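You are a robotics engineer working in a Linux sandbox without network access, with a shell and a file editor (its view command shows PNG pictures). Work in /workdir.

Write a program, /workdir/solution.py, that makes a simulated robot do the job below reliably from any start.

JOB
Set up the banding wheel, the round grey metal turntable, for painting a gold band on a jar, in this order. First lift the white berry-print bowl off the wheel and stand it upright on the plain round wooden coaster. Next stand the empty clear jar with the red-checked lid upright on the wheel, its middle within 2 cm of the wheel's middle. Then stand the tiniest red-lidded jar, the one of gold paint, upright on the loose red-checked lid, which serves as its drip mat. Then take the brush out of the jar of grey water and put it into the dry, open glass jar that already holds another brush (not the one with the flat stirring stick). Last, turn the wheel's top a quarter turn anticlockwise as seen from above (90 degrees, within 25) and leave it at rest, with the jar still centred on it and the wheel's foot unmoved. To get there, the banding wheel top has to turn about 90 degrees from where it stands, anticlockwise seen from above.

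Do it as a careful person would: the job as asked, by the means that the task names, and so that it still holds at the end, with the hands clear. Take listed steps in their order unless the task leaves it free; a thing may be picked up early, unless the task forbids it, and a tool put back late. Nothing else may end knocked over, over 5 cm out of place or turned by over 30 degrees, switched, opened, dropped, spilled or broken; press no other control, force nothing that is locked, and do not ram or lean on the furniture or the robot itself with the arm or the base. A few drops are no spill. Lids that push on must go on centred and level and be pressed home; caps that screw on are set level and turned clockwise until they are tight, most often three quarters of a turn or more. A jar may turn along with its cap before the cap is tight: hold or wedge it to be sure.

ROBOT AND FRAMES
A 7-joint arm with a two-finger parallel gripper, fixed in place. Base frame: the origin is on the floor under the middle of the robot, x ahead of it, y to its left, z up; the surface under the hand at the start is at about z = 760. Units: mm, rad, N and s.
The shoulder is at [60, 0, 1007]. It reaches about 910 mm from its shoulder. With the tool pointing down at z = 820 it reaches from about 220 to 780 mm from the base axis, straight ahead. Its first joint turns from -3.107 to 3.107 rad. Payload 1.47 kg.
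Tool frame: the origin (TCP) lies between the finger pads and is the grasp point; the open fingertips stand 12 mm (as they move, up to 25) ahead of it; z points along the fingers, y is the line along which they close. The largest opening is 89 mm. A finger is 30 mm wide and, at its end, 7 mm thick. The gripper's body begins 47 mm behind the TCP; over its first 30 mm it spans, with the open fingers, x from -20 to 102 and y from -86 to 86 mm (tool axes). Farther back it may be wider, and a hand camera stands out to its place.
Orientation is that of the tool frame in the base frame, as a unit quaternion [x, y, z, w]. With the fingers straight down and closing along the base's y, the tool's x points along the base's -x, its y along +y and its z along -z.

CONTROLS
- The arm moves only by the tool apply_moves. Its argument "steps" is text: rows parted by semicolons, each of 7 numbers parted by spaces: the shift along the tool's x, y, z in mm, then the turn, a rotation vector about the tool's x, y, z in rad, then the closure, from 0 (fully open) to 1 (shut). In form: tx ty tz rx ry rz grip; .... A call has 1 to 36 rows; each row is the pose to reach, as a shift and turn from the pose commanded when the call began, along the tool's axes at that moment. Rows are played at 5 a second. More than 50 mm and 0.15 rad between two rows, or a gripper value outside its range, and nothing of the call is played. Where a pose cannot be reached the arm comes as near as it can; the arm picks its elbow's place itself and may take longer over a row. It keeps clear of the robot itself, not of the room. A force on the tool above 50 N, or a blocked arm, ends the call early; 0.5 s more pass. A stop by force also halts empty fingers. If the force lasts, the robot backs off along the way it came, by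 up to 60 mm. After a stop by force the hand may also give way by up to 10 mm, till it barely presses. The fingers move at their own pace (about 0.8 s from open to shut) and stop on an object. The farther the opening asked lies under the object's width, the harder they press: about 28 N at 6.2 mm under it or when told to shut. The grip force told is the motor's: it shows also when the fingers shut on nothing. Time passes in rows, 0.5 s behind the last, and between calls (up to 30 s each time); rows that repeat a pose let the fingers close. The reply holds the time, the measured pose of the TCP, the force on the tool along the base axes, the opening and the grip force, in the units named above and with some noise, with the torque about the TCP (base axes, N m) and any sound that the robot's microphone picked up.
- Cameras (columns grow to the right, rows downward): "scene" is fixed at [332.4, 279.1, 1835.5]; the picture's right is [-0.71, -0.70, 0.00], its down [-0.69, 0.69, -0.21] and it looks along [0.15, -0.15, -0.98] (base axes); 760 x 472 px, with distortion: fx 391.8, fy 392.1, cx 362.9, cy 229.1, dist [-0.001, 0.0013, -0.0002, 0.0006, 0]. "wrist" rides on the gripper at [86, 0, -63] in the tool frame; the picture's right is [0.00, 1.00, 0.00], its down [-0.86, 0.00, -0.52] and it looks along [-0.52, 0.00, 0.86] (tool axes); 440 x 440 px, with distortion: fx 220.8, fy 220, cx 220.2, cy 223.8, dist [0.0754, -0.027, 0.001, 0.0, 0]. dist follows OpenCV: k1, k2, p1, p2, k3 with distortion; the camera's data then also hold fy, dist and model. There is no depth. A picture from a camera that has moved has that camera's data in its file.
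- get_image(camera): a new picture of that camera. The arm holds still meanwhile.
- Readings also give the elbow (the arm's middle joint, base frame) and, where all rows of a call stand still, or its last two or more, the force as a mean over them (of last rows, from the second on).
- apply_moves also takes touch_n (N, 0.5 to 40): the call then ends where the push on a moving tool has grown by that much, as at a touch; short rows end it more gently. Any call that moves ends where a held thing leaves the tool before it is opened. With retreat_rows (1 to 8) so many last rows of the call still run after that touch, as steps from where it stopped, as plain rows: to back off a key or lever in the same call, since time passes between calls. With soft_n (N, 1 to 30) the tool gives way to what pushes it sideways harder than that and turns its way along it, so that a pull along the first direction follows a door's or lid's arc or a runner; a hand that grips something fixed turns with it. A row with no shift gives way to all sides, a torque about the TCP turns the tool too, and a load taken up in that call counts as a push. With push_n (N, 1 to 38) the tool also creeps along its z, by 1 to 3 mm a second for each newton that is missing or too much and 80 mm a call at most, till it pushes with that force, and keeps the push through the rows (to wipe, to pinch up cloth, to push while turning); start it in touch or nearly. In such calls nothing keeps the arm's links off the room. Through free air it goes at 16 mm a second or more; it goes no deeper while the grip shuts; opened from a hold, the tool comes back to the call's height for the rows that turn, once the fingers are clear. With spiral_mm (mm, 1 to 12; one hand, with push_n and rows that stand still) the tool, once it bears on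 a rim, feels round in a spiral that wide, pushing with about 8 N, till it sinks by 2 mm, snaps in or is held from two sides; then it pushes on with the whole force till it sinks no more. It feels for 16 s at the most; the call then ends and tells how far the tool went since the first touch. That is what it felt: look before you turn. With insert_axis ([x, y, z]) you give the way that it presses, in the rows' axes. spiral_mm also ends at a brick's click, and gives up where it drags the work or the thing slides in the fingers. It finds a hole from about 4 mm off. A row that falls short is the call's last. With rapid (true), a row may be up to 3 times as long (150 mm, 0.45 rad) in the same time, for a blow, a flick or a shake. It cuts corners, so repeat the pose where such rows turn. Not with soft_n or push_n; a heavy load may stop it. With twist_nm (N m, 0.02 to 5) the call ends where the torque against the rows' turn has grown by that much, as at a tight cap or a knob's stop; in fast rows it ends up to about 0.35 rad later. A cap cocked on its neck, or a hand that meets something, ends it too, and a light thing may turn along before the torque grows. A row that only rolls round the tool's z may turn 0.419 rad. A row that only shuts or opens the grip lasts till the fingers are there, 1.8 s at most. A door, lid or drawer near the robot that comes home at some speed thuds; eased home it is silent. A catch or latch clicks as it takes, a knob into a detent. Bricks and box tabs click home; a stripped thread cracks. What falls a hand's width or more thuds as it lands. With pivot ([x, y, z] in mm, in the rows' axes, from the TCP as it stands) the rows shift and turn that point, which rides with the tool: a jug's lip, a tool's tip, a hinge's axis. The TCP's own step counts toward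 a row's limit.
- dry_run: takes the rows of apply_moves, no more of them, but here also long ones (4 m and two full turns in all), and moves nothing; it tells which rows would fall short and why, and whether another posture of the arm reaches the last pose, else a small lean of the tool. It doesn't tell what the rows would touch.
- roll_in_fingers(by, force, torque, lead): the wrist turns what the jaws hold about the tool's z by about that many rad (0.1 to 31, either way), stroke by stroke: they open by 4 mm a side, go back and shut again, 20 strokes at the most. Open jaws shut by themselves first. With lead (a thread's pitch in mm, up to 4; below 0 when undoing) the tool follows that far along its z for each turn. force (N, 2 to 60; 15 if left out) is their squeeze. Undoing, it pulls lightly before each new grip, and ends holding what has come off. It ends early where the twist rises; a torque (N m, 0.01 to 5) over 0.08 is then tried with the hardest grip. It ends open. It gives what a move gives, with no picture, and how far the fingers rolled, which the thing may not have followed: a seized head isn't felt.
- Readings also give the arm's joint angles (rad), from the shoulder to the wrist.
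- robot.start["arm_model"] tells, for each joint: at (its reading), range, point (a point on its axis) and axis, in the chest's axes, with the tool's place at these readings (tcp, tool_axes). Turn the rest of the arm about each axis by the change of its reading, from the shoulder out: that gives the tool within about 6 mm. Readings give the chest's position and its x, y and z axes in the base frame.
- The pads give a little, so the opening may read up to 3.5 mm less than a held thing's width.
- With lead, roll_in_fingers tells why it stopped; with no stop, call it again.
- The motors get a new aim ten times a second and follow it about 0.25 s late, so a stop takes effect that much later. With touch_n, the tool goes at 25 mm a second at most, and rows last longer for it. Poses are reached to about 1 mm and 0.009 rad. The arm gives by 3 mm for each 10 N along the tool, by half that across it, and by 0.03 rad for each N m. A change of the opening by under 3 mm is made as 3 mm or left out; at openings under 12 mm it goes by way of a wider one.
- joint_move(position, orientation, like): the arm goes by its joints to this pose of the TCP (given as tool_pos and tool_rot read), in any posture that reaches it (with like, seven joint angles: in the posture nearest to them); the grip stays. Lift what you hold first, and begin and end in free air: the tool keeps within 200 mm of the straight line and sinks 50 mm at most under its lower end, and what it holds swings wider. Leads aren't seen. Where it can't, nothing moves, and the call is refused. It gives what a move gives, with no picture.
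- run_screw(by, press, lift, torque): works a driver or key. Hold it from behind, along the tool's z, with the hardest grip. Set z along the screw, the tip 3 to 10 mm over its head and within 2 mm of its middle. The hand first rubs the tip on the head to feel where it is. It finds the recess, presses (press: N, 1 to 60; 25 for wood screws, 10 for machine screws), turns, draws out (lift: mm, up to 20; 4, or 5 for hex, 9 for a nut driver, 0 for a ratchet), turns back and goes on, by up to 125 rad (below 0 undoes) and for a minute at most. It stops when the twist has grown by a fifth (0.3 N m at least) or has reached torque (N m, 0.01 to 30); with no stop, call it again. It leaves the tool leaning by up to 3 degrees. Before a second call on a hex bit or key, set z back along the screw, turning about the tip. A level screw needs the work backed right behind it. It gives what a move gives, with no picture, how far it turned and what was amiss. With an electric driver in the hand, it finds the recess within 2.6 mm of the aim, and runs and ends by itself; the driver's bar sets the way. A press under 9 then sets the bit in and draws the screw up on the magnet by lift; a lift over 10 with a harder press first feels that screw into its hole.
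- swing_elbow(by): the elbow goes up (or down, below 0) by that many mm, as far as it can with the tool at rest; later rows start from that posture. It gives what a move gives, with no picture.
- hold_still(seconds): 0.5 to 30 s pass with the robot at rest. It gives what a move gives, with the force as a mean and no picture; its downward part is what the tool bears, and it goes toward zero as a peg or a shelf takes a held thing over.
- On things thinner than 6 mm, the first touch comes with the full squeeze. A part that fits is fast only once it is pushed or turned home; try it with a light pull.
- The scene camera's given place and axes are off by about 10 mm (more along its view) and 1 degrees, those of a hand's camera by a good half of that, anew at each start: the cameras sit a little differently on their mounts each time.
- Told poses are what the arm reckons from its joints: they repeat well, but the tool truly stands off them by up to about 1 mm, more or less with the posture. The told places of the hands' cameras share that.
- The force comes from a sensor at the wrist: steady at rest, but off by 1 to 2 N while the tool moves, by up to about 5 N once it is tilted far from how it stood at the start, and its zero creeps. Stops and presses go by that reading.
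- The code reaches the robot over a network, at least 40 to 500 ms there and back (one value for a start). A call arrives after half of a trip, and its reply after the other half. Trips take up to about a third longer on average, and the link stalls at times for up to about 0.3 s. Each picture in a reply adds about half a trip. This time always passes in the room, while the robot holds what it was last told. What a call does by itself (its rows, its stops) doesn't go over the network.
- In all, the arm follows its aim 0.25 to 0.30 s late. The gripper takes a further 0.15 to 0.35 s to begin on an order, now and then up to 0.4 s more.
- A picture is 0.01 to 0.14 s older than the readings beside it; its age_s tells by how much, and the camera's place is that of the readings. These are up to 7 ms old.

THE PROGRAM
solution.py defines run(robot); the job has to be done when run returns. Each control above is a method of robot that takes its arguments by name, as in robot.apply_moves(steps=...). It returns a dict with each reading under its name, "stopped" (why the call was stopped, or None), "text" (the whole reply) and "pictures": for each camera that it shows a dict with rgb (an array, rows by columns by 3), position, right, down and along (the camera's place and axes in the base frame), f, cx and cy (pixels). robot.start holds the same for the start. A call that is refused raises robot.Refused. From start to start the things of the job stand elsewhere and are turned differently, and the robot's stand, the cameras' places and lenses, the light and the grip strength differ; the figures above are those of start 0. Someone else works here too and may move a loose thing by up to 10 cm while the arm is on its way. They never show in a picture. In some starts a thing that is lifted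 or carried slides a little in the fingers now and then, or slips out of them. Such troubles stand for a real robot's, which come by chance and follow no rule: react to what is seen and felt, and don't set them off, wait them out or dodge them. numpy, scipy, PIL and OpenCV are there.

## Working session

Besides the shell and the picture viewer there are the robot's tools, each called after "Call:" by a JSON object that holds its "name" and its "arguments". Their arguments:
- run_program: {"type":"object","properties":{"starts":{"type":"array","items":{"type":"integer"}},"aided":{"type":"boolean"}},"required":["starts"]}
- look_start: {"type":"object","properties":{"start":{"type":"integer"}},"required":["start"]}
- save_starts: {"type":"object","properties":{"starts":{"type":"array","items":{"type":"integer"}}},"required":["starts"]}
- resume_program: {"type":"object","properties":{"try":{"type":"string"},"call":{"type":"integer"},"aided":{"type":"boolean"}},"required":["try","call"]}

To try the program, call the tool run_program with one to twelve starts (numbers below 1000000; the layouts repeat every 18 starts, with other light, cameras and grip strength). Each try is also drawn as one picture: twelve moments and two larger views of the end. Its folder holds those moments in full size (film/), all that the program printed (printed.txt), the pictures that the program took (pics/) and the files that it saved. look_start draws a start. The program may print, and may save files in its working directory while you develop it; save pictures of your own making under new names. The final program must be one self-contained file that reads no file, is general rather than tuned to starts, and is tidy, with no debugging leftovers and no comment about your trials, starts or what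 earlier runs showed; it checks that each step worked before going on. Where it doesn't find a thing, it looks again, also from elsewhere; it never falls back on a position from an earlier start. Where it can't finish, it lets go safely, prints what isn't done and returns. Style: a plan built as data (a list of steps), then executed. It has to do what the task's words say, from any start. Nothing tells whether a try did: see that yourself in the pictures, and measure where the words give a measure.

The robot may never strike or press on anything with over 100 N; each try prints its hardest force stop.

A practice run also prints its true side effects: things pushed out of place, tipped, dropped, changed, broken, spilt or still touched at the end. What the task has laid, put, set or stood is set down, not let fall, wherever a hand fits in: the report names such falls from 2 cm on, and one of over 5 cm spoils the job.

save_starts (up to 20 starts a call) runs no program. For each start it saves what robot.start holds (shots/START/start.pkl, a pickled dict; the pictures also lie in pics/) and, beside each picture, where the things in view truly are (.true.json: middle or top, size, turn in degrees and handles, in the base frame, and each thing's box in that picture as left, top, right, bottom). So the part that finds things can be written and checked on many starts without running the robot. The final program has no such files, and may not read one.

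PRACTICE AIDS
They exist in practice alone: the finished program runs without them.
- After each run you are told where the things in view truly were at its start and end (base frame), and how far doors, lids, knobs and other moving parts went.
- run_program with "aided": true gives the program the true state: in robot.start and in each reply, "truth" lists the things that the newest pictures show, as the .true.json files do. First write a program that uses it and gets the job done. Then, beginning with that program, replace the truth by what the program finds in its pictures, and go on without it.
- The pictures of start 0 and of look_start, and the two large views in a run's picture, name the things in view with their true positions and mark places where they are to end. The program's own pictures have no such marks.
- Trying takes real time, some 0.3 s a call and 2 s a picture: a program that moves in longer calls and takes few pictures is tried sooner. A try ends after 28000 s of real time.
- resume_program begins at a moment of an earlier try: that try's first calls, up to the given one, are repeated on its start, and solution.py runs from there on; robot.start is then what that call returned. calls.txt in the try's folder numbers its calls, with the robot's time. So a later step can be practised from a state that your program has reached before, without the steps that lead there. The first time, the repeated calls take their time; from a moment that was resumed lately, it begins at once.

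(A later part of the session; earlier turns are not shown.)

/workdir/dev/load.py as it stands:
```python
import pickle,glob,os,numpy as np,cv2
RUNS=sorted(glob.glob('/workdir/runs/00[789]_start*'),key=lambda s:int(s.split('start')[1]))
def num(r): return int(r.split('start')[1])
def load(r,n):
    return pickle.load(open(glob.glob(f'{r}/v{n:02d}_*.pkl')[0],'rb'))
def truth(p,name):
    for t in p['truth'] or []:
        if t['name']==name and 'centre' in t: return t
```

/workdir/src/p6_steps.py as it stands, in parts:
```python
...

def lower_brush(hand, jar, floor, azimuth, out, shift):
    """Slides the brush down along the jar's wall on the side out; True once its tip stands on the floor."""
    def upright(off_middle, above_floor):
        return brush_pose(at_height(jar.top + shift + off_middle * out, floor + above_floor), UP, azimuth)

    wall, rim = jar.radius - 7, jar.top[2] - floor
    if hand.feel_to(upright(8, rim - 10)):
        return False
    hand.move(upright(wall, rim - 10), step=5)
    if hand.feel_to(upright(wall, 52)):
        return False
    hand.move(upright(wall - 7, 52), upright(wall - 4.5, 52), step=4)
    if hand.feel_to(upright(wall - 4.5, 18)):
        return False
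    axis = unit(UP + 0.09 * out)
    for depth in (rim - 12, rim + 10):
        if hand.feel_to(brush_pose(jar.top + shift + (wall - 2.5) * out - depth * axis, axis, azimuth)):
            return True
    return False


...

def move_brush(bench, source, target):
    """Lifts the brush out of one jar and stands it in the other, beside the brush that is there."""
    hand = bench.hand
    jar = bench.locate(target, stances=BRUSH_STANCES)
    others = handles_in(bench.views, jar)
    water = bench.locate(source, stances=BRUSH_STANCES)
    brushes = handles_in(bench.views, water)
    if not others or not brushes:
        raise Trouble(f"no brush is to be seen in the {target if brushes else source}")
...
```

Call:
{"name": "run_program", "arguments": {"starts": [28,29,30,31,32,33,34,35,37], "aided": true}}

```text
start 28: the program ran to its end; ended at 290 s after 157 calls; force stops 0; side effects: none; picture: runs/011_start28/film.png
truly, at the start (base frame, mm): finished berry bowl middle [580.0, 470.0, 860.0], turned -90.0 degrees; plain coaster middle [247.0, 505.0, 767.0], turned 18.0 degrees; empty jar middle [756.0, -99.0, 806.0], turned -90.0 degrees; banding wheel top [580.0, 470.0, 830.0], turned -90.0 degrees; small paint jar middle [666.0, -157.0, 791.0], turned -90.0 degrees; spare lid middle [295.0, 246.0, 765.0], turned 18.0 degrees; 25 mm flat brush middle [855.0, 79.0, 869.0], turned -53.0 degrees; brush jar middle [908.0, -55.0, 805.0], turned -73.0 degrees; banding wheel top middle [580.0, 470.0, 823.0], turned to 0.0 degrees (shut 0.0, open 360.0); berry print dish middle [397.0, -151.0, 781.0], turned -90.0 degrees; woven mat middle [420.0, -161.0, 764.0], turned -94.0 degrees; crumpled plastic film middle [548.0, -123.0, 777.0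], its own corners [[492.0, -8.0, 768.0], [514.0, -229.0, 770.0], [611.0, -242.0, 770.0], [564.0, -52.0, 768.0]], 97% lying open; twist of napkin middle [516.0, -151.0, 770.0], turned -90.0 degrees; cotton wad middle [606.0, -48.0, 786.0]; cotton wad middle [589.0, -26.0, 774.0]; cotton pad middle [613.0, -83.0, 778.0]
truly, at the end (base frame, mm): finished berry bowl middle [248.0, 505.0, 804.0], turned -63.0 degrees; plain coaster middle [247.0, 505.0, 767.0], turned 18.0 degrees; empty jar middle [580.0, 471.0, 866.0], turned 53.0 degrees; small paint jar middle [295.0, 245.0, 793.0], turned -29.0 degrees; spare lid middle [295.0, 246.0, 765.0], turned 18.0 degrees; 25 mm flat brush middle [887.0, -70.0, 876.0], turned -136.0 degrees; brush jar middle [906.0, -53.0, 805.0], turned -67.0 degrees; banding wheel top middle [580.0, 470.0, 823.0], turned to 92.1 degrees (shut 0.0, open 360.0); empty jar lid middle [580.0, 471.0, 900.0], turned 53.0 degrees; banding wheel middle [580.0, 470.0, 785.0], turned -90.0 degrees; flat paper bag middle [715.0, 222.0, 766.0], turned -90.0 degrees; flat paper bag middle [718.0, 216.0, 762.0], turned -90.0 degrees; small paint jar lid middle [295.0, 245.0, 812.0], turned -29.0 degrees; glue jar lid middle [702.0, -23.0, 851.0], turned -90.0 degrees; cotton wad middle [589.0, -26.0, 774.0]; rinse water jar middle [845.0, 93.0, 823.0], turned -65.0 degrees
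truly, parts that move: banding wheel top turns from 0 (shut) to 360 (open) degrees: 0 at the start, -1.2 to 93.1 on the way, 92.1 at the end
done: stand the bowl on the coaster
done: stand the empty jar on the middle of the wheel
done: stand the paint jar on the loose lid
done: move the brush into the dry brush jar
done: turn the wheel a quarter turn anticlockwise

start 29: the program crashed; ended at 243 s after 146 calls; force stops 0; side effects: none; picture: runs/011_start29/film.png
truly, at the start (base frame, mm): finished berry bowl middle [580.0, 420.0, 860.0], turned -90.0 degrees; plain coaster middle [406.0, 287.0, 767.0], turned 4.0 degrees; empty jar middle [756.0, -149.0, 806.0], turned -90.0 degrees; banding wheel top [580.0, 420.0, 830.0], turned -90.0 degrees; small paint jar middle [666.0, -207.0, 791.0], turned -90.0 degrees; spare lid middle [332.0, 123.0, 765.0], turned 71.0 degrees; 25 mm flat brush middle [855.0, 29.0, 869.0], turned -53.0 degrees; brush jar middle [908.0, -105.0, 805.0], turned -73.0 degrees; banding wheel top middle [580.0, 420.0, 823.0], turned to 0.0 degrees (shut 0.0, open 360.0); glue jar lid middle [702.0, -73.0, 851.0], turned -90.0 degrees; cotton wad middle [589.0, -76.0, 774.0]; cotton wad middle [606.0, -98.0, 786.0]; cotton pad middle [613.0, -133.0, 778.0]; crumpled plastic film middle [548.0, -173.0, 777.0], its own corners [[492.0, -58.0, 768.0], [514.0, -279.0, 770.0], [611.0, -292.0, 770.0], [564.0, -102.0, 768.0]], 97% lying open; berry print dish middle [397.0, -201.0, 781.0], turned -90.0 degrees; twist of napkin middle [516.0, -201.0, 770.0], turned -90.0 degrees
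truly, at the end (base frame, mm): finished berry bowl middle [406.0, 287.0, 804.0], turned -90.0 degrees; plain coaster middle [406.0, 287.0, 767.0], turned 4.0 degrees; empty jar middle [580.0, 421.0, 866.0], turned -39.0 degrees; small paint jar middle [333.0, 124.0, 793.0], turned -47.0 degrees; spare lid middle [332.0, 123.0, 765.0], turned 71.0 degrees; 25 mm flat brush middle [891.0, -124.0, 876.0], turned -134.0 degrees; brush jar middle [908.0, -106.0, 805.0], turned -73.0 degrees; banding wheel top middle [580.0, 420.0, 823.0], turned to -0.6 degrees (shut 0.0, open 360.0); empty jar lid middle [580.0, 421.0, 900.0], turned -39.0 degrees; flat paper bag middle [715.0, 172.0, 766.0], turned -90.0 degrees; flat paper bag middle [718.0, 166.0, 762.0], turned -90.0 degrees; small paint jar lid middle [333.0, 124.0, 812.0], turned -47.0 degrees; glue jar lid middle [702.0, -73.0, 851.0], turned -90.0 degrees; cotton wad middle [589.0, -76.0, 774.0]; rinse water jar middle [845.0, 43.0, 823.0], turned -65.0 degrees; glue jar middle [702.0, -73.0, 811.0], turned -90.0 degrees
truly, parts that move: banding wheel top turns from 0 (shut) to 360 (open) degrees: 0 at the start, -0.6 to 0 on the way, -0.6 at the end
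done: stand the bowl on the coaster
done: stand the empty jar on the middle of the wheel
done: stand the paint jar on the loose lid
done: move the brush into the dry brush jar
Traceback (most recent call last):
  File "solution.py", line 1073, in run
    try: _run(spy)
         ~~~~^^^^^
  File "solution.py", line 1025, in run
    while left and carry_out(bench, left[0]):
                   ~~~~~~~~~^^^^^^^^^^^^^^^^
  File "solution.py", line 1014, in carry_out
    if action(bench, *step.arguments):
       ~~~~~~^^^^^^^^^^^^^^^^^^^^^^^^
  File "solution.py", line 969, in turn_wheel
    wheel, done = wheel_angle(bench)
                  ~~~~~~~~~~~^^^^^^^
  File "solution.py", line 960, in wheel_angle
    angle = turn_between(bench.first_marks, paint_marks(bench.views, wheel))
  File "solution.py", line 1066, in g
    out=f(*a,**k); print('      ',name,*( [next((n for n,x in KINDS.items() if x is a[1]),'')] if name=='find_rounds' else []),out,file=spy.log); return out
  File "solution.py", line 417, in turn_between
    match = np.array([np.sum(np.roll(before, shift, 1) * after) for shift in range(360)])
                             ~~~~~~~~~~~~~~~~~~~~~~~~~~^~~~~~~
ValueError: operands could not be broadcast together with shapes (42,360) (43,360)

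start 30: the program crashed; ended at 252 s after 152 calls; force stops 0; side effects: none; picture: runs/011_start30/film.png
truly, at the start (base frame, mm): finished berry bowl middle [580.0, 420.0, 860.0], turned -90.0 degrees; plain coaster middle [355.0, 559.0, 767.0], turned 100.0 degrees; empty jar middle [756.0, -149.0, 806.0], turned -90.0 degrees; banding wheel top [580.0, 420.0, 830.0], turned -90.0 degrees; small paint jar middle [666.0, -207.0, 791.0], turned -90.0 degrees; spare lid middle [442.0, 184.0, 765.0], turned 146.0 degrees; 25 mm flat brush middle [855.0, 29.0, 869.0], turned -53.0 degrees; brush jar middle [908.0, -105.0, 805.0], turned -73.0 degrees; banding wheel top middle [580.0, 420.0, 823.0], turned to 0.0 degrees (shut 0.0, open 360.0)
truly, at the end (base frame, mm): finished berry bowl middle [355.0, 559.0, 804.0], turned -67.0 degrees; plain coaster middle [355.0, 559.0, 767.0], turned 100.0 degrees; empty jar middle [580.0, 420.0, 866.0], turned -42.0 degrees; small paint jar middle [441.0, 183.0, 793.0], turned 14.0 degrees; spare lid middle [442.0, 184.0, 765.0], turned 146.0 degrees; 25 mm flat brush middle [896.0, -129.0, 876.0], turned -133.0 degrees; brush jar middle [910.0, -109.0, 805.0], turned -78.0 degrees; banding wheel top middle [580.0, 420.0, 823.0], turned to 0.7 degrees (shut 0.0, open 360.0); empty jar lid middle [580.0, 420.0, 900.0], turned -42.0 degrees; small paint jar lid middle [441.0, 183.0, 812.0], turned 14.0 degrees; flat paper bag middle [715.0, 172.0, 766.0], turned -90.0 degrees; flat paper bag middle [718.0, 166.0, 762.0], turned -90.0 degrees; glue jar lid middle [702.0, -73.0, 851.0], turned -90.0 degrees; cotton wad middle [589.0, -76.0, 774.0]; rinse water jar middle [845.0, 43.0, 823.0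], turned -65.0 degrees; glue jar middle [702.0, -73.0, 811.0], turned -90.0 degrees
truly, parts that move: banding wheel top turns from 0 (shut) to 360 (open) degrees: 0 at the start, -0.1 to 0.7 on the way, 0.7 at the end
done: stand the bowl on the coaster
done: stand the empty jar on the middle of the wheel
done: stand the paint jar on the loose lid
done: move the brush into the dry brush jar
Traceback (most recent call last):
  File "solution.py", line 1073, in run
    try: _run(spy)
         ~~~~^^^^^
  File "solution.py", line 1025, in run
    while left and carry_out(bench, left[0]):
                   ~~~~~~~~~^^^^^^^^^^^^^^^^
  File "solution.py", line 1014, in carry_out
    if action(bench, *step.arguments):
       ~~~~~~^^^^^^^^^^^^^^^^^^^^^^^^
  File "solution.py", line 969, in turn_wheel
    wheel, done = wheel_angle(bench)
                  ~~~~~~~~~~~^^^^^^^
  File "solution.py", line 960, in wheel_angle
    angle = turn_between(bench.first_marks, paint_marks(bench.views, wheel))
  File "solution.py", line 1066, in g
    out=f(*a,**k); print('      ',name,*( [next((n for n,x in KINDS.items() if x is a[1]),'')] if name=='find_rounds' else []),out,file=spy.log); return out
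  File "solution.py", line 417, in turn_between
    match = np.array([np.sum(np.roll(before, shift, 1) * after) for shift in range(360)])
                             ~~~~~~~~~~~~~~~~~~~~~~~~~~^~~~~~~
ValueError: operands could not be broadcast together with shapes (42,360) (43,360)

start 31: the program crashed; ended at 28 s after 12 calls; force stops 0; side effects: none; picture: runs/011_start31/film.png
truly, at the start (base frame, mm): finished berry bowl middle [580.0, 470.0, 860.0], turned -90.0 degrees; plain coaster middle [318.0, 340.0, 767.0], turned -116.0 degrees; empty jar middle [756.0, -99.0, 806.0], turned -90.0 degrees; banding wheel top [580.0, 470.0, 830.0], turned -90.0 degrees; small paint jar middle [666.0, -157.0, 791.0], turned -90.0 degrees; spare lid middle [362.0, 189.0, 765.0], turned -173.0 degrees; 25 mm flat brush middle [855.0, 79.0, 869.0], turned -53.0 degrees; brush jar middle [908.0, -55.0, 805.0], turned -73.0 degrees; banding wheel top middle [580.0, 470.0, 823.0], turned to 0.0 degrees (shut 0.0, open 360.0)
truly, at the end (base frame, mm): finished berry bowl middle [580.0, 470.0, 860.0], turned -90.0 degrees; plain coaster middle [318.0, 340.0, 767.0], turned -116.0 degrees; empty jar middle [756.0, -99.0, 806.0], turned -90.0 degrees; banding wheel top [580.0, 470.0, 830.0], turned -90.0 degrees; small paint jar middle [666.0, -157.0, 791.0], turned -90.0 degrees; spare lid middle [362.0, 189.0, 765.0], turned -173.0 degrees; 25 mm flat brush middle [855.0, 79.0, 869.0], turned -53.0 degrees; brush jar middle [908.0, -55.0, 805.0], turned -73.0 degrees; banding wheel top middle [580.0, 470.0, 823.0], turned to 0.0 degrees (shut 0.0, open 360.0)
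truly, parts that move: banding wheel top turns from 0 (shut) to 360 (open) degrees: 0 at the start, 0 to 0 on the way, 0 at the end
Traceback (most recent call last):
  File "solution.py", line 1073, in run
    try: _run(spy)
         ~~~~^^^^^
  File "solution.py", line 1025, in run
    while left and carry_out(bench, left[0]):
                   ~~~~~~~~~^^^^^^^^^^^^^^^^
  File "solution.py", line 1014, in carry_out
    if action(bench, *step.arguments):
       ~~~~~~^^^^^^^^^^^^^^^^^^^^^^^^
  File "solution.py", line 756, in stand_on
    bench.locate(onto)
    ~~~~~~~~~~~~^^^^^^
  File "solution.py", line 666, in locate
    self.survey()
    ~~~~~~~~~~~^^
  File "solution.py", line 624, in survey
    found = find_rounds(views, kind, TABLE_MIDDLE, TABLE_HALF)
  File "solution.py", line 1066, in g
    out=f(*a,**k); print('      ',name,*( [next((n for n,x in KINDS.items() if x is a[1]),'')] if name=='find_rounds' else []),out,file=spy.log); return out
  File "solution.py", line 308, in find_rounds
    seen = fit_round(views, kind, place)
  File "solution.py", line 265, in fit_round
    edges = [outline(view, kind, state[:3], state[3], reach) for view in views]
             ~~~~~~~^^^^^^^^^^^^^^^^^^^^^^^^^^^^^^^^^^^^^^^^
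  File "solution.py", line 241, in outline
    strip = top - under[:, None, None] * UP + outward[:, None] * (radius + offsets)[:, None]
                                              ~~~~~~~~~~~~~~~~~^~~~~~~~~~~~~~~~~~~~~~~~~~~~~
numpy._core._exceptions._ArrayMemoryError: Unable to allocate 20.4 GiB for an array with shape (72, 12665986, 3) and data type float64

start 32: the program did not end by itself; ended at 17 s after 12 calls; force stops 0; side effects: none; picture: runs/011_start32/film.png
truly, at the start (base frame, mm): finished berry bowl middle [580.0, 470.0, 860.0], turned -90.0 degrees; plain coaster middle [300.0, 311.0, 767.0], turned 85.0 degrees; empty jar middle [756.0, -99.0, 806.0], turned -90.0 degrees; banding wheel top [580.0, 470.0, 830.0], turned -90.0 degrees; small paint jar middle [666.0, -157.0, 791.0], turned -90.0 degrees; spare lid middle [341.0, 132.0, 765.0], turned -103.0 degrees; 25 mm flat brush middle [855.0, 79.0, 869.0], turned -53.0 degrees; brush jar middle [908.0, -55.0, 805.0], turned -73.0 degrees; banding wheel top middle [580.0, 470.0, 823.0], turned to 0.0 degrees (shut 0.0, open 360.0)
truly, at the end (base frame, mm): finished berry bowl middle [580.0, 470.0, 860.0], turned -90.0 degrees; plain coaster middle [300.0, 311.0, 767.0], turned 85.0 degrees; empty jar middle [756.0, -99.0, 806.0], turned -90.0 degrees; banding wheel top [580.0, 470.0, 830.0], turned -90.0 degrees; small paint jar middle [666.0, -157.0, 791.0], turned -90.0 degrees; spare lid middle [341.0, 132.0, 765.0], turned -103.0 degrees; 25 mm flat brush middle [855.0, 79.0, 869.0], turned -53.0 degrees; brush jar middle [908.0, -55.0, 805.0], turned -73.0 degrees; banding wheel top middle [580.0, 470.0, 823.0], turned to 0.0 degrees (shut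 0.0, open 360.0)
truly, parts that move: banding wheel top turns from 0 (shut) to 360 (open) degrees: 0 at the start, 0 to 0 on the way, 0 at the end

start 33: the program ran to its end; ended at 264 s after 158 calls; force stops 0; side effects: none; picture: runs/011_start33/film.png
truly, at the start (base frame, mm): finished berry bowl middle [580.0, 420.0, 860.0], turned -90.0 degrees; plain coaster middle [377.0, 540.0, 767.0], turned 86.0 degrees; empty jar middle [756.0, -149.0, 806.0], turned -90.0 degrees; banding wheel top [580.0, 420.0, 830.0], turned -90.0 degrees; small paint jar middle [666.0, -207.0, 791.0], turned -90.0 degrees; spare lid middle [499.0, 189.0, 765.0], turned -75.0 degrees; 25 mm flat brush middle [855.0, 29.0, 869.0], turned -53.0 degrees; brush jar middle [908.0, -105.0, 805.0], turned -73.0 degrees; banding wheel top middle [580.0, 420.0, 823.0], turned to 0.0 degrees (shut 0.0, open 360.0); berry print dish middle [397.0, -201.0, 781.0], turned -90.0 degrees; woven mat middle [420.0, -211.0, 764.0], turned -94.0 degrees; twist of napkin middle [516.0, -201.0, 770.0], turned -90.0 degrees; crumpled plastic film middle [548.0, -173.0, 777.0], its own corners [[492.0, -58.0, 768.0], [514.0, -279.0, 770.0], [611.0, -292.0, 770.0], [564.0, -102.0, 768.0]], 97% lying open; cotton wad middle [606.0, -98.0, 786.0]; cotton wad middle [589.0, -76.0, 774.0]; cotton pad middle [613.0, -133.0, 778.0]
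truly, at the end (base frame, mm): finished berry bowl middle [377.0, 541.0, 804.0], turned -69.0 degrees; plain coaster middle [377.0, 540.0, 767.0], turned 86.0 degrees; empty jar middle [579.0, 421.0, 866.0], turned 54.0 degrees; spare lid middle [499.0, 189.0, 765.0], turned -75.0 degrees; 25 mm flat brush middle [890.0, -124.0, 876.0], turned -133.0 degrees; brush jar middle [908.0, -106.0, 805.0], turned -73.0 degrees; banding wheel top middle [580.0, 420.0, 823.0], turned to 92.9 degrees (shut 0.0, open 360.0); empty jar lid middle [579.0, 421.0, 900.0], turned 54.0 degrees; small paint jar lid middle [500.0, 189.0, 812.0], turned -138.0 degrees; flat paper bag middle [715.0, 172.0, 766.0], turned -90.0 degrees; flat paper bag middle [718.0, 166.0, 762.0], turned -90.0 degrees; glue jar lid middle [702.0, -73.0, 851.0], turned -90.0 degrees; cotton wad middle [589.0, -76.0, 774.0]; rinse water jar middle [845.0, 43.0, 823.0], turned -65.0 degrees; glue jar middle [702.0, -73.0, 811.0], turned -90.0 degrees; cotton wad middle [606.0, -98.0, 786.0]
truly, parts that move: banding wheel top turns from 0 (shut) to 360 (open) degrees: 0 at the start, -0.4 to 93.5 on the way, 92.9 at the end
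done: stand the bowl on the coaster
done: stand the empty jar on the middle of the wheel
done: stand the paint jar on the loose lid
done: move the brush into the dry brush jar
done: turn the wheel a quarter turn anticlockwise

start 34: the program ran to its end; ended at 299 s after 170 calls; force stops 0; side effects: none; picture: runs/011_start34/film.png
truly, at the start (base frame, mm): finished berry bowl middle [580.0, 420.0, 860.0], turned -90.0 degrees; plain coaster middle [290.0, 482.0, 767.0], turned -6.0 degrees; empty jar middle [756.0, -149.0, 806.0], turned -90.0 degrees; banding wheel top [580.0, 420.0, 830.0], turned -90.0 degrees; small paint jar middle [666.0, -207.0, 791.0], turned -90.0 degrees; spare lid middle [326.0, 157.0, 765.0], turned -94.0 degrees; 25 mm flat brush middle [855.0, 29.0, 869.0], turned -53.0 degrees; brush jar middle [908.0, -105.0, 805.0], turned -73.0 degrees; banding wheel top middle [580.0, 420.0, 823.0], turned to 0.0 degrees (shut 0.0, open 360.0); berry print dish middle [397.0, -201.0, 781.0], turned -90.0 degrees; woven mat middle [420.0, -211.0, 764.0], turned -94.0 degrees; crumpled plastic film middle [548.0, -173.0, 777.0], its own corners [[492.0, -58.0, 768.0], [514.0, -279.0, 770.0], [611.0, -292.0, 770.0], [564.0, -102.0, 768.0]], 97% lying open; cotton wad middle [606.0, -98.0, 786.0]; twist of napkin middle [516.0, -201.0, 770.0], turned -90.0 degrees; glue jar lid middle [702.0, -73.0, 851.0], turned -90.0 degrees; cotton wad middle [589.0, -76.0, 774.0]
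truly, at the end (base frame, mm): finished berry bowl middle [290.0, 481.0, 804.0], turned -65.0 degrees; plain coaster middle [290.0, 482.0, 767.0], turned -6.0 degrees; empty jar middle [580.0, 422.0, 866.0], turned 53.0 degrees; small paint jar middle [326.0, 157.0, 793.0], turned -41.0 degrees; spare lid middle [326.0, 157.0, 765.0], turned -94.0 degrees; 25 mm flat brush middle [885.0, -122.0, 876.0], turned -134.0 degrees; brush jar middle [901.0, -102.0, 805.0], turned -57.0 degrees; banding wheel top middle [580.0, 420.0, 823.0], turned to 92.5 degrees (shut 0.0, open 360.0); empty jar lid middle [580.0, 422.0, 900.0], turned 53.0 degrees; flat paper bag middle [715.0, 172.0, 766.0], turned -90.0 degrees; small paint jar lid middle [326.0, 157.0, 812.0], turned -41.0 degrees; flat paper bag middle [718.0, 166.0, 762.0], turned -90.0 degrees; glue jar lid middle [702.0, -73.0, 851.0], turned -90.0 degrees; cotton wad middle [589.0, -76.0, 774.0]; rinse water jar middle [845.0, 43.0, 823.0], turned -65.0 degrees; glue jar middle [702.0, -73.0, 811.0], turned -90.0 degrees
truly, parts that move: banding wheel top turns from 0 (shut) to 360 (open) degrees: 0 at the start, 0 to 93.2 on the way, 92.5 at the end
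done: stand the bowl on the coaster
done: stand the empty jar on the middle of the wheel
done: stand the paint jar on the loose lid
done: move the brush into the dry brush jar
done: turn the wheel a quarter turn anticlockwise

start 35: the program ran to its end; ended at 276 s after 159 calls; force stops 0; side effects: none; picture: runs/011_start35/film.png
truly, at the start (base frame, mm): finished berry bowl middle [580.0, 370.0, 860.0], turned -90.0 degrees; plain coaster middle [430.0, 206.0, 767.0], turned 86.0 degrees; empty jar middle [756.0, -199.0, 806.0], turned -90.0 degrees; banding wheel top [580.0, 370.0, 830.0], turned -90.0 degrees; small paint jar middle [666.0, -257.0, 791.0], turned -90.0 degrees; spare lid middle [424.0, 79.0, 765.0], turned 79.0 degrees; 25 mm flat brush middle [855.0, -21.0, 869.0], turned -53.0 degrees; brush jar middle [908.0, -155.0, 805.0], turned -73.0 degrees; banding wheel top middle [580.0, 370.0, 823.0], turned to 0.0 degrees (shut 0.0, open 360.0); banding wheel middle [580.0, 370.0, 785.0], turned -90.0 degrees
truly, at the end (base frame, mm): finished berry bowl middle [431.0, 206.0, 804.0], turned -96.0 degrees; empty jar middle [579.0, 373.0, 866.0], turned 50.0 degrees; small paint jar middle [425.0, 78.0, 793.0], turned 5.0 degrees; spare lid middle [424.0, 79.0, 765.0], turned 79.0 degrees; 25 mm flat brush middle [890.0, -174.0, 876.0], turned -133.0 degrees; brush jar middle [907.0, -155.0, 805.0], turned -71.0 degrees; banding wheel top middle [580.0, 370.0, 823.0], turned to 93.0 degrees (shut 0.0, open 360.0); empty jar lid middle [579.0, 373.0, 900.0], turned 50.0 degrees; small paint jar lid middle [425.0, 78.0, 812.0], turned 5.0 degrees; flat paper bag middle [715.0, 122.0, 766.0], turned -90.0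 degrees; flat paper bag middle [718.0, 116.0, 762.0], turned -90.0 degrees; glue jar lid middle [702.0, -123.0, 851.0], turned -90.0 degrees; cotton wad middle [589.0, -126.0, 774.0]; rinse water jar middle [845.0, -7.0, 823.0], turned -65.0 degrees; glue jar middle [702.0, -123.0, 811.0], turned -90.0 degrees; cotton wad middle [606.0, -148.0, 786.0]
truly, parts that move: banding wheel top turns from 0 (shut) to 360 (open) degrees: 0 at the start, 0 to 94 on the way, 93 at the end
done: stand the bowl on the coaster
done: stand the empty jar on the middle of the wheel
done: stand the paint jar on the loose lid
done: move the brush into the dry brush jar
done: turn the wheel a quarter turn anticlockwise

start 37: the program ran to its end; ended at 302 s after 158 calls; force stops 0; side effects: none; picture: runs/011_start37/film.png
truly, at the start (base frame, mm): finished berry bowl middle [580.0, 420.0, 860.0], turned -90.0 degrees; plain coaster middle [281.0, 469.0, 767.0], turned 6.0 degrees; empty jar middle [756.0, -149.0, 806.0], turned -90.0 degrees; banding wheel top [580.0, 420.0, 830.0], turned -90.0 degrees; small paint jar middle [666.0, -207.0, 791.0], turned -90.0 degrees; spare lid middle [466.0, 96.0, 765.0], turned 94.0 degrees; 25 mm flat brush middle [855.0, 29.0, 869.0], turned -53.0 degrees; brush jar middle [908.0, -105.0, 805.0], turned -73.0 degrees; banding wheel top middle [580.0, 420.0, 823.0], turned to 0.0 degrees (shut 0.0, open 360.0); berry print dish middle [397.0, -201.0, 781.0], turned -90.0 degrees; woven mat middle [420.0, -211.0, 764.0], turned -94.0 degrees; twist of napkin middle [516.0, -201.0, 770.0], turned -90.0 degrees; crumpled plastic film middle [548.0, -173.0, 777.0], its own corners [[492.0, -58.0, 768.0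], [514.0, -279.0, 770.0], [611.0, -292.0, 770.0], [564.0, -102.0, 768.0]], 97% lying open; cotton wad middle [606.0, -98.0, 786.0]; cotton wad middle [589.0, -76.0, 774.0]; cotton pad middle [613.0, -133.0, 778.0]
truly, at the end (base frame, mm): finished berry bowl middle [279.0, 469.0, 804.0], turned -63.0 degrees; plain coaster middle [281.0, 469.0, 767.0], turned 6.0 degrees; empty jar middle [578.0, 422.0, 866.0], turned 53.0 degrees; spare lid middle [466.0, 96.0, 765.0], turned 94.0 degrees; 25 mm flat brush middle [891.0, -125.0, 875.0], turned -132.0 degrees; brush jar middle [908.0, -106.0, 805.0], turned -73.0 degrees; banding wheel top middle [580.0, 420.0, 823.0], turned to 93.9 degrees (shut 0.0, open 360.0); empty jar lid middle [578.0, 422.0, 900.0], turned 53.0 degrees; banding wheel middle [580.0, 420.0, 785.0], turned -90.0 degrees; flat paper bag middle [715.0, 172.0, 766.0], turned -90.0 degrees; flat paper bag middle [718.0, 166.0, 762.0], turned -90.0 degrees; glue jar lid middle [702.0, -73.0, 851.0], turned -90.0 degrees; cotton wad middle [589.0, -76.0, 774.0]; rinse water jar middle [845.0, 43.0, 823.0], turned -65.0 degrees; glue jar middle [702.0, -73.0, 811.0], turned -90.0 degrees; cotton wad middle [606.0, -98.0, 786.0]
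truly, parts that move: banding wheel top turns from 0 (shut) to 360 (open) degrees: 0 at the start, 0 to 95.2 on the way, 93.9 at the end
done: stand the bowl on the coaster
done: stand the empty jar on the middle of the wheel
done: stand the paint jar on the loose lid
done: move the brush into the dry brush jar
done: turn the wheel a quarter turn anticlockwise
```

```bash
cd /workdir && for s in 28 29 30 33 34 35 37; do echo "== $s"; grep -n -A400 'move_brush:911' runs/011_start$s/log.txt | awk '/brush_moved/{exit} {print}' | grep -v 'pic [0-9]' | sed -e 's/^[0-9]*[-:]//' -e 's/move_brush/mb/' -e 's/lower_brush/lb/' | cut -c1-170 | tail -n +2 | awk '/mb:933|mb:935/{p=1} /dry/{print} p{print}' | grep -v '25 mm' | sed -e 's/ q \[[^]]*\]//' -e 's/stopped in row.*/STOP/' | head -34; done
```

```text
== 28
110 mb:912 dry every row is in reach
121 mb:935 t=222.5 [876.6, -30.8, 1055.5] w 10.9 F [-2.1, -0.8, -0.4] 
122 mb:937>lb:857 t=225.6 [900.4, -59.8, 1021.9] w 10.9 F [-1.2, -0.8, -0.4] 
123 mb:937>lb:859 t=227.3 [890.0, -73.4, 1020.3] w 10.9 F [-1.0, -0.2, 0.1] 
124 mb:937>lb:860 t=229.2 [889.5, -73.4, 997.3] w 10.9 F [-1.0, -0.5, -0.3] 
      T brush jar [905.0, -54.0, 805.0] -68.0 1 
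125 mb:937>lb:862 t=230.7 [893.0, -71.1, 997.6] w 10.9 F [-1.7, -0.7, -0.3] 
      T 20 mm flat brush [923.0, -79.0, 860.0] -56.0 57 
126 mb:937>lb:863 t=233.0 [892.9, -71.1, 963.0] w 10.9 F [-1.7, -0.5, 0.0] 
127 mb:937>lb:867 t=234.6 [884.6, -78.2, 958.0] w 10.9 F [-1.6, -0.7, 0.0] 
128 mb:937>lb:867 t=236.1 [885.6, -77.6, 947.3] w 10.9 F [-1.7, -0.7, 1.1] STOP
129 mb:938>release_brush t=238.0 [885.6, -77.6, 947.4] w 17.6 F [-1.7, -0.8, 0.3] 
130 mb:938>release_brush t=240.1 [885.6, -77.6, 947.4] w 39.8 F [-1.9, -0.9, 0.5] 
131 mb:938>release_brush t=242.4 [848.6, -44.3, 979.6] w 39.8 F [-1.9, -0.5, 0.0] 
== 29
110 mb:912 dry would fall short: row 7 (row 7: the arm is stretched; short by 8.0 mm and 0.035 rad; another posture of the ar
111 mb:912 dry every row is in reach
122 mb:935 t=203.9 [876.4, -80.1, 1056.7] w 11.0 F [0.9, -1.0, 0.7] 
123 mb:937>lb:857 t=207.0 [902.6, -110.7, 1020.9] w 11.0 F [0.3, -0.5, 1.1] 
124 mb:937>lb:859 t=208.7 [890.8, -124.4, 1019.3] w 11.0 F [0.9, -0.6, -0.1] 
125 mb:937>lb:860 t=210.6 [890.4, -125.1, 997.5] w 11.0 F [0.9, -0.6, 0.1] 
      T brush jar [907.0, -107.0, 806.0] -73.0 2 
      T 20 mm flat brush [920.0, -136.0, 860.0] -65.0 56 
126 mb:937>lb:862 t=212.0 [893.3, -121.1, 997.9] w 11.0 F [0.3, -1.2, 0.0] 
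      T brush jar [908.0, -106.0, 805.0] -73.0 0 
      T 20 mm flat brush [922.0, -133.0, 860.0] -62.0 57 
127 mb:937>lb:863 t=214.3 [893.5, -120.7, 963.7] w 11.0 F [0.5, -1.2, 0.0] 
128 mb:937>lb:867 t=215.9 [886.0, -130.0, 956.8] w 11.0 F [0.8, -0.9, -0.1] 
129 mb:937>lb:867 t=217.6 [886.9, -128.8, 943.5] w 11.0 F [0.9, -1.2, 1.3] STOP
130 mb:938>release_brush t=219.2 [886.0, -128.2, 943.5] w 17.5 F [0.3, -1.0, 0.3] 
131 mb:938>release_brush t=221.1 [885.9, -128.3, 943.5] w 39.5 F [0.0, -0.9, 0.4] 
132 mb:938>release_brush t=223.3 [848.3, -96.4, 976.9] w 39.5 F [0.7, -1.2, 0.2] 
== 30
110 mb:912 dry would fall short: row 7 (row 7: the arm is stretched; short by 7.0 mm and 0.035 rad; another posture of the ar
111 mb:912 dry every row is in reach
122 mb:935 t=205.4 [875.2, -81.8, 1055.7] w 11.2 F [0.1, 0.7, -0.4] 
123 mb:937>lb:857 t=208.4 [902.9, -111.1, 1019.6] w 11.2 F [-0.3, 0.9, -0.2] 
      T brush jar [909.0, -107.0, 806.0] -73.0 3 
      T 20 mm flat brush [925.0, -138.0, 860.0] -63.0 54 
124 mb:937>lb:859 t=210.0 [889.5, -124.5, 1020.0] w 11.2 F [0.7, 1.2, -0.7] 
      T 20 mm flat brush [921.0, -137.0, 860.0] -64.0 56 
125 mb:937>lb:860 t=211.8 [889.8, -123.8, 996.2] w 11.2 F [0.3, 1.0, -0.6] 
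126 mb:937>lb:862 t=213.2 [892.9, -121.8, 997.4] w 11.2 F [0.0, 0.5, -0.2] 
      T brush jar [909.0, -106.0, 805.0] -73.0 0 
      T 20 mm flat brush [922.0, -134.0, 860.0] -63.0 57 
127 mb:937>lb:863 t=214.8 [892.2, -123.1, 984.8] w 11.2 F [0.2, 0.5, -0.2] STOP
128 mb:939 t=216.6 [892.5, -121.7, 1021.3] w 11.2 F [0.2, 0.6, -0.5] 
129 mb:937>lb:857 t=218.2 [906.0, -114.7, 1019.5] w 11.2 F [-0.1, 0.8, -0.1] 
      T 20 mm flat brush [934.0, -123.0, 862.0] -47.0 59 
130 mb:937>lb:859 t=219.8 [893.3, -128.0, 1020.4] w 11.2 F [0.6, 0.9, -0.3] 
      T brush jar [909.0, -109.0, 806.0] -77.0 2 
      T 20 mm flat brush [932.0, -129.0, 863.0] -53.0 58 
131 mb:937>lb:860 t=221.6 [893.7, -127.5, 996.0] w 11.2 F [0.2, 1.2, -0.6] 
132 mb:937>lb:862 t=223.0 [896.3, -125.1, 997.5] w 11.2 F [-0.1, 0.4, -0.3] 
133 mb:937>lb:863 t=225.2 [896.6, -124.9, 962.9] w 11.2 F [0.0, 0.4, -0.4] 
134 mb:937>lb:867 t=226.7 [888.3, -132.9, 956.5] w 11.2 F [0.5, 1.1, 0.2] 
135 mb:937>lb:867 t=228.2 [889.6, -132.2, 942.9] w 11.2 F [0.5, 0.7, 0.2] STOP
136 mb:938>release_brush t=230.1 [889.5, -132.3, 942.7] w 17.5 F [-0.1, 0.6, -0.2] 
137 mb:938>release_brush t=231.9 [889.5, -132.3, 942.7] w 39.5 F [0.1, 0.5, -0.2] 
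138 mb:938>release_brush t=234.1 [851.8, -100.1, 976.1] w 39.5 F [0.0, 0.4, 0.0] 
== 33
110 mb:912 dry would fall short: row 7 (row 7: the arm is stretched; short by 6.0 mm and 0.017 rad; another posture of the ar
111 mb:912 dry every row is in reach
122 mb:935 t=197.2 [874.6, -81.4, 1055.5] w 11.2 F [-0.3, -0.1, -0.2] 
123 mb:937>lb:857 t=200.2 [903.1, -110.6, 1019.1] w 11.2 F [-0.8, 0.4, 0.8] 
      T 20 mm flat brush [924.0, -135.0, 860.0] -63.0 56 
124 mb:937>lb:859 t=201.8 [889.8, -125.3, 1018.4] w 11.2 F [0.1, 0.5, -0.3] 
      T brush jar [908.0, -107.0, 806.0] -73.0 2 
      T 20 mm flat brush [921.0, -136.0, 860.0] -63.0 56 
125 mb:937>lb:860 t=203.6 [890.3, -124.3, 995.9] w 11.2 F [-0.1, 0.3, -0.1] 
126 mb:937>lb:862 t=205.0 [892.7, -120.9, 996.5] w 11.2 F [-0.2, 0.1, -0.4] 
      T brush jar [908.0, -105.0, 805.0] -73.0 0 
      T 20 mm flat brush [923.0, -133.0, 860.0] -61.0 57 
127 mb:937>lb:863 t=207.2 [893.5, -120.6, 961.5] w 11.2 F [-0.1, 0.0, -0.3] 
128 mb:937>lb:867 t=208.6 [884.9, -129.3, 956.0] w 11.2 F [0.6, 0.2, -0.1] 
129 mb:937>lb:867 t=210.2 [886.4, -129.6, 943.4] w 11.2 F [0.4, 0.3, 0.8] STOP
130 mb:938>release_brush t=212.0 [886.5, -129.2, 943.3] w 17.7 F [-0.1, -0.1, -0.1] 
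131 mb:938>release_brush t=213.8 [886.5, -129.2, 943.4] w 39.4 F [-0.2, 0.0, 0.0] 
132 mb:938>release_brush t=216.0 [848.2, -96.8, 976.8] w 39.4 F [0.0, -0.2, -0.3] 
== 34
110 mb:912 dry would fall short: row 7 (row 7: the arm is stretched; short by 7.0 mm and 0.035 rad; another posture of the ar
111 mb:912 dry every row is in reach
122 mb:935 t=212.2 [874.1, -82.7, 1058.2] w 11.2 F [-0.1, -0.4, 0.5] 
123 mb:937>lb:857 t=215.4 [901.2, -112.8, 1020.4] w 11.2 F [-0.2, 0.4, 0.5] 
      T brush jar [909.0, -106.0, 806.0] -73.0 2 
      T 20 mm flat brush [924.0, -136.0, 860.0] -63.0 55 
124 mb:937>lb:859 t=217.1 [889.0, -125.7, 1020.9] w 11.2 F [0.5, 0.1, 0.0] 
      T 20 mm flat brush [920.0, -135.0, 860.0] -64.0 56 
125 mb:937>lb:860 t=219.0 [889.1, -126.0, 998.1] w 11.2 F [0.5, 0.1, -0.1] 
126 mb:937>lb:862 t=220.4 [891.6, -122.9, 997.7] w 11.2 F [0.2, -0.2, 0.2] 
      T 20 mm flat brush [922.0, -133.0, 860.0] -62.0 57 
127 mb:937>lb:863 t=221.9 [891.7, -122.3, 987.2] w 11.2 F [0.2, -0.2, 1.3] STOP
128 mb:939 t=223.8 [891.5, -122.8, 1023.0] w 11.2 F [0.0, -0.3, 0.1] 
129 mb:937>lb:857 t=225.5 [904.3, -116.3, 1020.5] w 11.2 F [0.0, -0.1, 0.4] 
      T 20 mm flat brush [932.0, -124.0, 862.0] -48.0 59 
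130 mb:937>lb:859 t=227.1 [892.7, -128.5, 1020.8] w 11.2 F [0.5, 0.0, -0.1] 
      T 20 mm flat brush [931.0, -128.0, 862.0] -52.0 58 
131 mb:937>lb:860 t=229.0 [892.6, -129.9, 997.5] w 11.2 F [0.0, 0.5, 0.0] 
      T brush jar [907.0, -109.0, 806.0] -73.0 3 
      T 20 mm flat brush [930.0, -131.0, 863.0] -54.0 57 
132 mb:937>lb:862 t=230.5 [895.5, -125.8, 998.5] w 11.2 F [0.1, -0.2, 0.2] 
      T brush jar [908.0, -106.0, 805.0] -72.0 0 
      T 20 mm flat brush [929.0, -130.0, 861.0] -54.0 58 
133 mb:937>lb:863 t=232.1 [895.0, -125.1, 987.3] w 11.2 F [0.1, 0.3, 1.3] STOP
134 mb:939 t=233.9 [894.7, -126.1, 1022.4] w 11.2 F [0.2, -0.3, 0.5] 
135 mb:937>lb:857 t=235.6 [899.0, -108.8, 1021.2] w 11.2 F [-0.1, -0.3, 0.3] 
136 mb:937>lb:859 t=237.2 [884.5, -122.4, 1020.4] w 11.2 F [0.6, 0.2, 0.1] 
      T brush jar [901.0, -103.0, 805.0] -58.0 1 
      T 20 mm flat brush [926.0, -121.0, 861.0] -41.0 57 
137 mb:937>lb:860 t=239.1 [885.2, -122.0, 997.8] w 11.2 F [0.2, 0.2, 0.4] 
138 mb:937>lb:862 t=240.6 [888.5, -119.4, 998.7] w 11.2 F [0.1, -0.2, 0.3] 
139 mb:937>lb:863 t=242.8 [888.0, -119.5, 964.0] w 11.2 F [-0.2, -0.2, 0.1] 
140 mb:937>lb:867 t=244.3 [878.9, -126.5, 956.7] w 11.2 F [0.1, -0.1, 0.3] 
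141 mb:937>lb:867 t=246.0 [881.4, -126.2, 945.0] w 11.2 F [0.7, -0.4, 0.7] STOP
== 35
110 mb:912 dry would fall short: row 7 (row 7: the arm is stretched; short by 16.0 mm and 0.07 rad; another posture of the ar
111 mb:912 dry would fall short: row 7 (row 7: the arm is stretched; short by 5.0 mm and 0.017 rad; another posture of the ar
112 mb:912 dry every row is in reach
123 mb:935 t=210.3 [875.2, -133.0, 1056.0] w 10.9 F [-0.8, 0.3, 0.4] 
124 mb:937>lb:857 t=213.4 [902.5, -160.9, 1020.5] w 10.9 F [-0.9, 0.5, 1.0] 
125 mb:937>lb:859 t=215.1 [891.6, -175.5, 1019.7] w 10.9 F [-0.4, 0.3, 0.2] 
126 mb:937>lb:860 t=217.1 [890.1, -175.2, 996.8] w 10.9 F [-0.2, 0.3, -0.1] 
127 mb:937>lb:862 t=218.6 [893.1, -171.5, 998.1] w 10.9 F [-0.8, 0.0, 0.1] 
128 mb:937>lb:863 t=220.9 [893.5, -171.2, 962.9] w 10.9 F [-0.8, -0.3, 0.8] 
129 mb:937>lb:867 t=222.3 [885.9, -180.9, 957.9] w 11.2 F [-0.5, 0.3, 0.4] 
130 mb:937>lb:867 t=223.9 [886.6, -179.9, 944.8] w 10.9 F [-0.3, 0.2, 1.5] STOP
131 mb:938>release_brush t=225.8 [886.6, -179.9, 944.9] w 17.6 F [-0.8, -0.1, 0.5] 
      T 20 mm flat brush [924.0, -181.0, 860.0] -58.0 57 
132 mb:938>release_brush t=227.6 [886.6, -179.9, 944.9] w 39.7 F [-0.6, -0.4, 0.7] 
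133 mb:938>release_brush t=229.7 [847.3, -149.4, 978.2] w 39.7 F [-0.9, -0.2, 0.8] 
== 37
110 mb:912 dry would fall short: row 7 (row 7: the arm is stretched; short by 6.0 mm and 0.017 rad; another posture of the ar
111 mb:912 dry every row is in reach
122 mb:935 t=229.7 [873.6, -81.5, 1056.7] w 11.1 F [-0.3, -0.7, 0.3] 
123 mb:937>lb:857 t=232.9 [900.7, -109.6, 1020.6] w 11.1 F [-1.1, 0.2, 1.4] 
124 mb:937>lb:859 t=234.6 [888.8, -123.1, 1020.2] w 11.1 F [0.1, 0.3, 0.1] 
125 mb:937>lb:860 t=236.6 [888.9, -123.7, 997.1] w 11.1 F [-0.2, 0.1, 0.0] 
      T brush jar [908.0, -107.0, 806.0] -73.0 2 
126 mb:937>lb:862 t=238.2 [890.6, -120.2, 997.5] w 11.1 F [-0.6, -0.6, 0.2] 
      T brush jar [908.0, -105.0, 805.0] -72.0 0 
127 mb:937>lb:863 t=240.6 [891.5, -120.6, 963.5] w 11.1 F [-0.3, -0.3, 0.1] 
128 mb:937>lb:867 t=242.1 [883.2, -127.9, 957.4] w 11.1 F [0.3, -0.3, 0.5] 
129 mb:937>lb:867 t=243.9 [884.8, -127.8, 944.0] w 11.1 F [-0.1, 0.0, 1.1] STOP
130 mb:938>release_brush t=246.3 [884.4, -128.2, 944.1] w 17.8 F [-0.4, -0.7, 0.3] 
131 mb:938>release_brush t=248.4 [884.4, -128.2, 944.0] w 39.6 F [-0.5, -0.6, 0.3] 
132 mb:938>release_brush t=250.6 [846.1, -95.9, 977.5] w 39.6 F [-0.4, -0.5, 0.5] 
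```

```bash
cd /workdir && cat dev/aided_full.py | sed -n '/def brush/,$p' | head -150; cat dev/lib.py; cat dev/mont.py
```

```text
import glob,sys
sys.path.insert(0,'/workdir/dev')
from load import *
from mont import mont
for _f in sorted(glob.glob('/workdir/src/p[0-3]*.py')): exec(compile(open(_f).read(),_f,'exec'))
np.set_printoptions(precision=2,suppress=True,linewidth=170)
import os
def calib(r,cache={}):
    if not cache and os.path.exists('/workdir/dev/cal.pkl'): cache.update(pickle.load(open('/workdir/dev/cal.pkl','rb')))
    if r not in cache:
        vs=[View(load(r,n),np.zeros(6),np.zeros(2)) for n in (1,2,3,4,5)]
        cache[r]=(calibrate(vs),cloth_tint(vs)); pickle.dump(cache,open('/workdir/dev/cal.pkl','wb'))
    return cache[r]
def vw(r,*ns): return [View(load(r,n),*calib(r)) for n in ns]
NAME={'bowl':'finished berry bowl','wheel':'banding wheel top','coaster':'plain coaster','loose lid':'spare lid','empty jar':'empty jar','paint jar':'small paint jar','water jar':'rinse water jar','brush jar':'brush jar'}
def true_top(r,k,n):
    for m in list(range(n,0,-1))+list(range(n,49)):
        t=truth(load(r,m),NAME[k])
        if t: return at_height(t['centre'],830 if k=='wheel' else t['foot_top_z'][1]+(2 if k in('empty jar','paint jar') else 0))
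import sys,cv2,numpy as np
def mont(files,out,cols=3,sc=1.0):
    ims=[cv2.imread(f) if isinstance(f,str) else f for f in files]
    ims=[cv2.resize(i,None,fx=sc,fy=sc,interpolation=cv2.INTER_CUBIC) for i in ims]
    h=max(i.shape[0] for i in ims); w=max(i.shape[1] for i in ims)
    rows=-(-len(ims)//cols); M=np.zeros((rows*h,cols*w,3),np.uint8)
    for k,i in enumerate(ims): M[k//cols*h:k//cols*h+i.shape[0],k%cols*w:k%cols*w+i.shape[1]]=i
    cv2.imwrite(out,M)
if __name__=='__main__':
    mont(sys.argv[4:],sys.argv[1],int(sys.argv[2]),float(sys.argv[3]))
```

```bash
cd /workdir && python3 -c "
import pickle,glob
seen=set()
for f in sorted(glob.glob('runs/011_start34/v*.pkl')):
    d=pickle.load(open(f,'rb'))
    for t in d['truth'] or []:
        if ('brush' in t['name'] or 'water' in t['name']) and t['name'] not in seen:
            seen.add(t['name']); print(t)
"; ls runs/011_start34 runs/011_start34/film runs/011_start34/pics | head -120 | tr '\n' ' '; ls dev; grep -n -i 'brush' dev/aided_full.py | head -30
```

```text
{'name': '25 mm flat brush', 'centre': [855.0, 29.0, 869.0], 'size': [222.0, 25.0, 12.0], 'yaw': -53.0, 'tilt': 68, 'foot_top_z': [764.0, 975.0]}
{'name': 'brush jar', 'centre': [908.0, -105.0, 805.0], 'size': [77.0, 77.0, 90.0], 'yaw': -73.0, 'tilt': 0, 'foot_top_z': [760.0, 850.0]}
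{'name': 'rinse water jar', 'centre': [845.0, 43.0, 823.0], 'size': [77.0, 77.0, 126.0], 'yaw': -65.0, 'tilt': 0, 'foot_top_z': [760.0, 886.0]}
{'name': '20 mm flat brush', 'centre': [922.0, -133.0, 860.0], 'size': [222.0, 20.0, 12.0], 'yaw': -63.0, 'tilt': 57, 'foot_top_z': [763.0, 956.0]}
{'name': '34 mm flat brush', 'centre': [428.0, -398.0, 774.0], 'size': [222.0, 34.0, 12.0], 'yaw': -155.0, 'tilt': 0, 'foot_top_z': [768.0, 780.0]}
runs/011_start34: calls.txt film film.png log.txt pics printed.txt solution.py v01_survey.pkl v02_survey.pkl v03_survey.pkl v04_survey.pkl v05_survey.pkl v06_survey.pkl v07_inspect.pkl v08_inspect.pkl v09_inspect.pkl v10_inspect.pkl v11_still_there.pkl v12_still_there.pkl v13_inspect.pkl v14_inspect.pkl v15_inspect.pkl v16_inspect.pkl v17_inspect.pkl v18_inspect.pkl v19_still_there.pkl v20_still_there.pkl v21_inspect.pkl v22_inspect.pkl v23_inspect.pkl v24_inspect.pkl v25_inspect.pkl v26_inspect.pkl v27_still_there.pkl v28_still_there.pkl v29_inspect.pkl v30_inspect.pkl v31_inspect.pkl v32_inspect.pkl v33_inspect.pkl v34_inspect.pkl v35_inspect.pkl v36_inspect.pkl v37_inspect.pkl v38_inspect.pkl v39_still_there.pkl v40_still_there.pkl v41_inspect.pkl v42_inspect.pkl v43_inspect.pkl v44_inspect.pkl v45_inspect.pkl v46_inspect.pkl v47_inspect.pkl v48_inspect.pkl  runs/011_start34/film: 00_0s.png 01_34s.png 02_53s.png 03_73s.png 04_94s.png 05_112s.png 06_134s.png 07_158s.png 08_188s.png 09_222s.png 10_263s.png 11_299s.png  runs/011_start34/pics: 000_scene.json 000_scene.png 000_wrist.json 000_wrist.png 002_wrist.json 002_wrist.png 005_wrist.json 005_wrist.png 007_wrist.json 007_wrist.png 009_wrist.json 009_wrist.png 012_wrist.json 012_wrist.png 014_wrist.json 014_wrist.png 017_wrist.json 017_wrist.png 019_wrist.json 019_wrist.png 022_wrist.json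 022_wrist.png 024_wrist.json 024_wrist.png 029_wrist.json 029_wrist.png 037_wrist.json 037_wrist.png 046_wrist.json 046_wrist.png 048_wrist.json 048_wrist.png 051_wrist.json 051_wrist.png 053_wrist.json 053_wrist.png 056_wrist.json 056_wrist.png 058_wrist.json 058_wrist.png 063_wrist.json 063_wrist.png 072_wrist.json 072_wrist.png 079_wrist.json 079_wrist.png 082_wrist.json 082_wrist.png aided.py
aided_full.py
armcls.py
base.py
cal.pkl
harness.py
kin.py
lib.py
load.py
mont.py
mounts.pkl
t_cal.py
t_cand.py
t_col.py
t_col2.py
t_hand.py
t_hcol.py
t_round.py
vt.py
106:KEY=('finished berry bowl','plain coaster','empty jar','small paint jar','spare lid','25 mm flat brush','20 mm flat brush','brush jar','rinse water jar','banding wheel','glue jar')
153:    print('BRUSH'); h.home(np.array([600,0,1100.]),tool(0,D(45)))
154:    w=flat(h.c('25 mm flat brush'))
168:    j=flat(h.c('brush jar')); a=U(D(-63))
```

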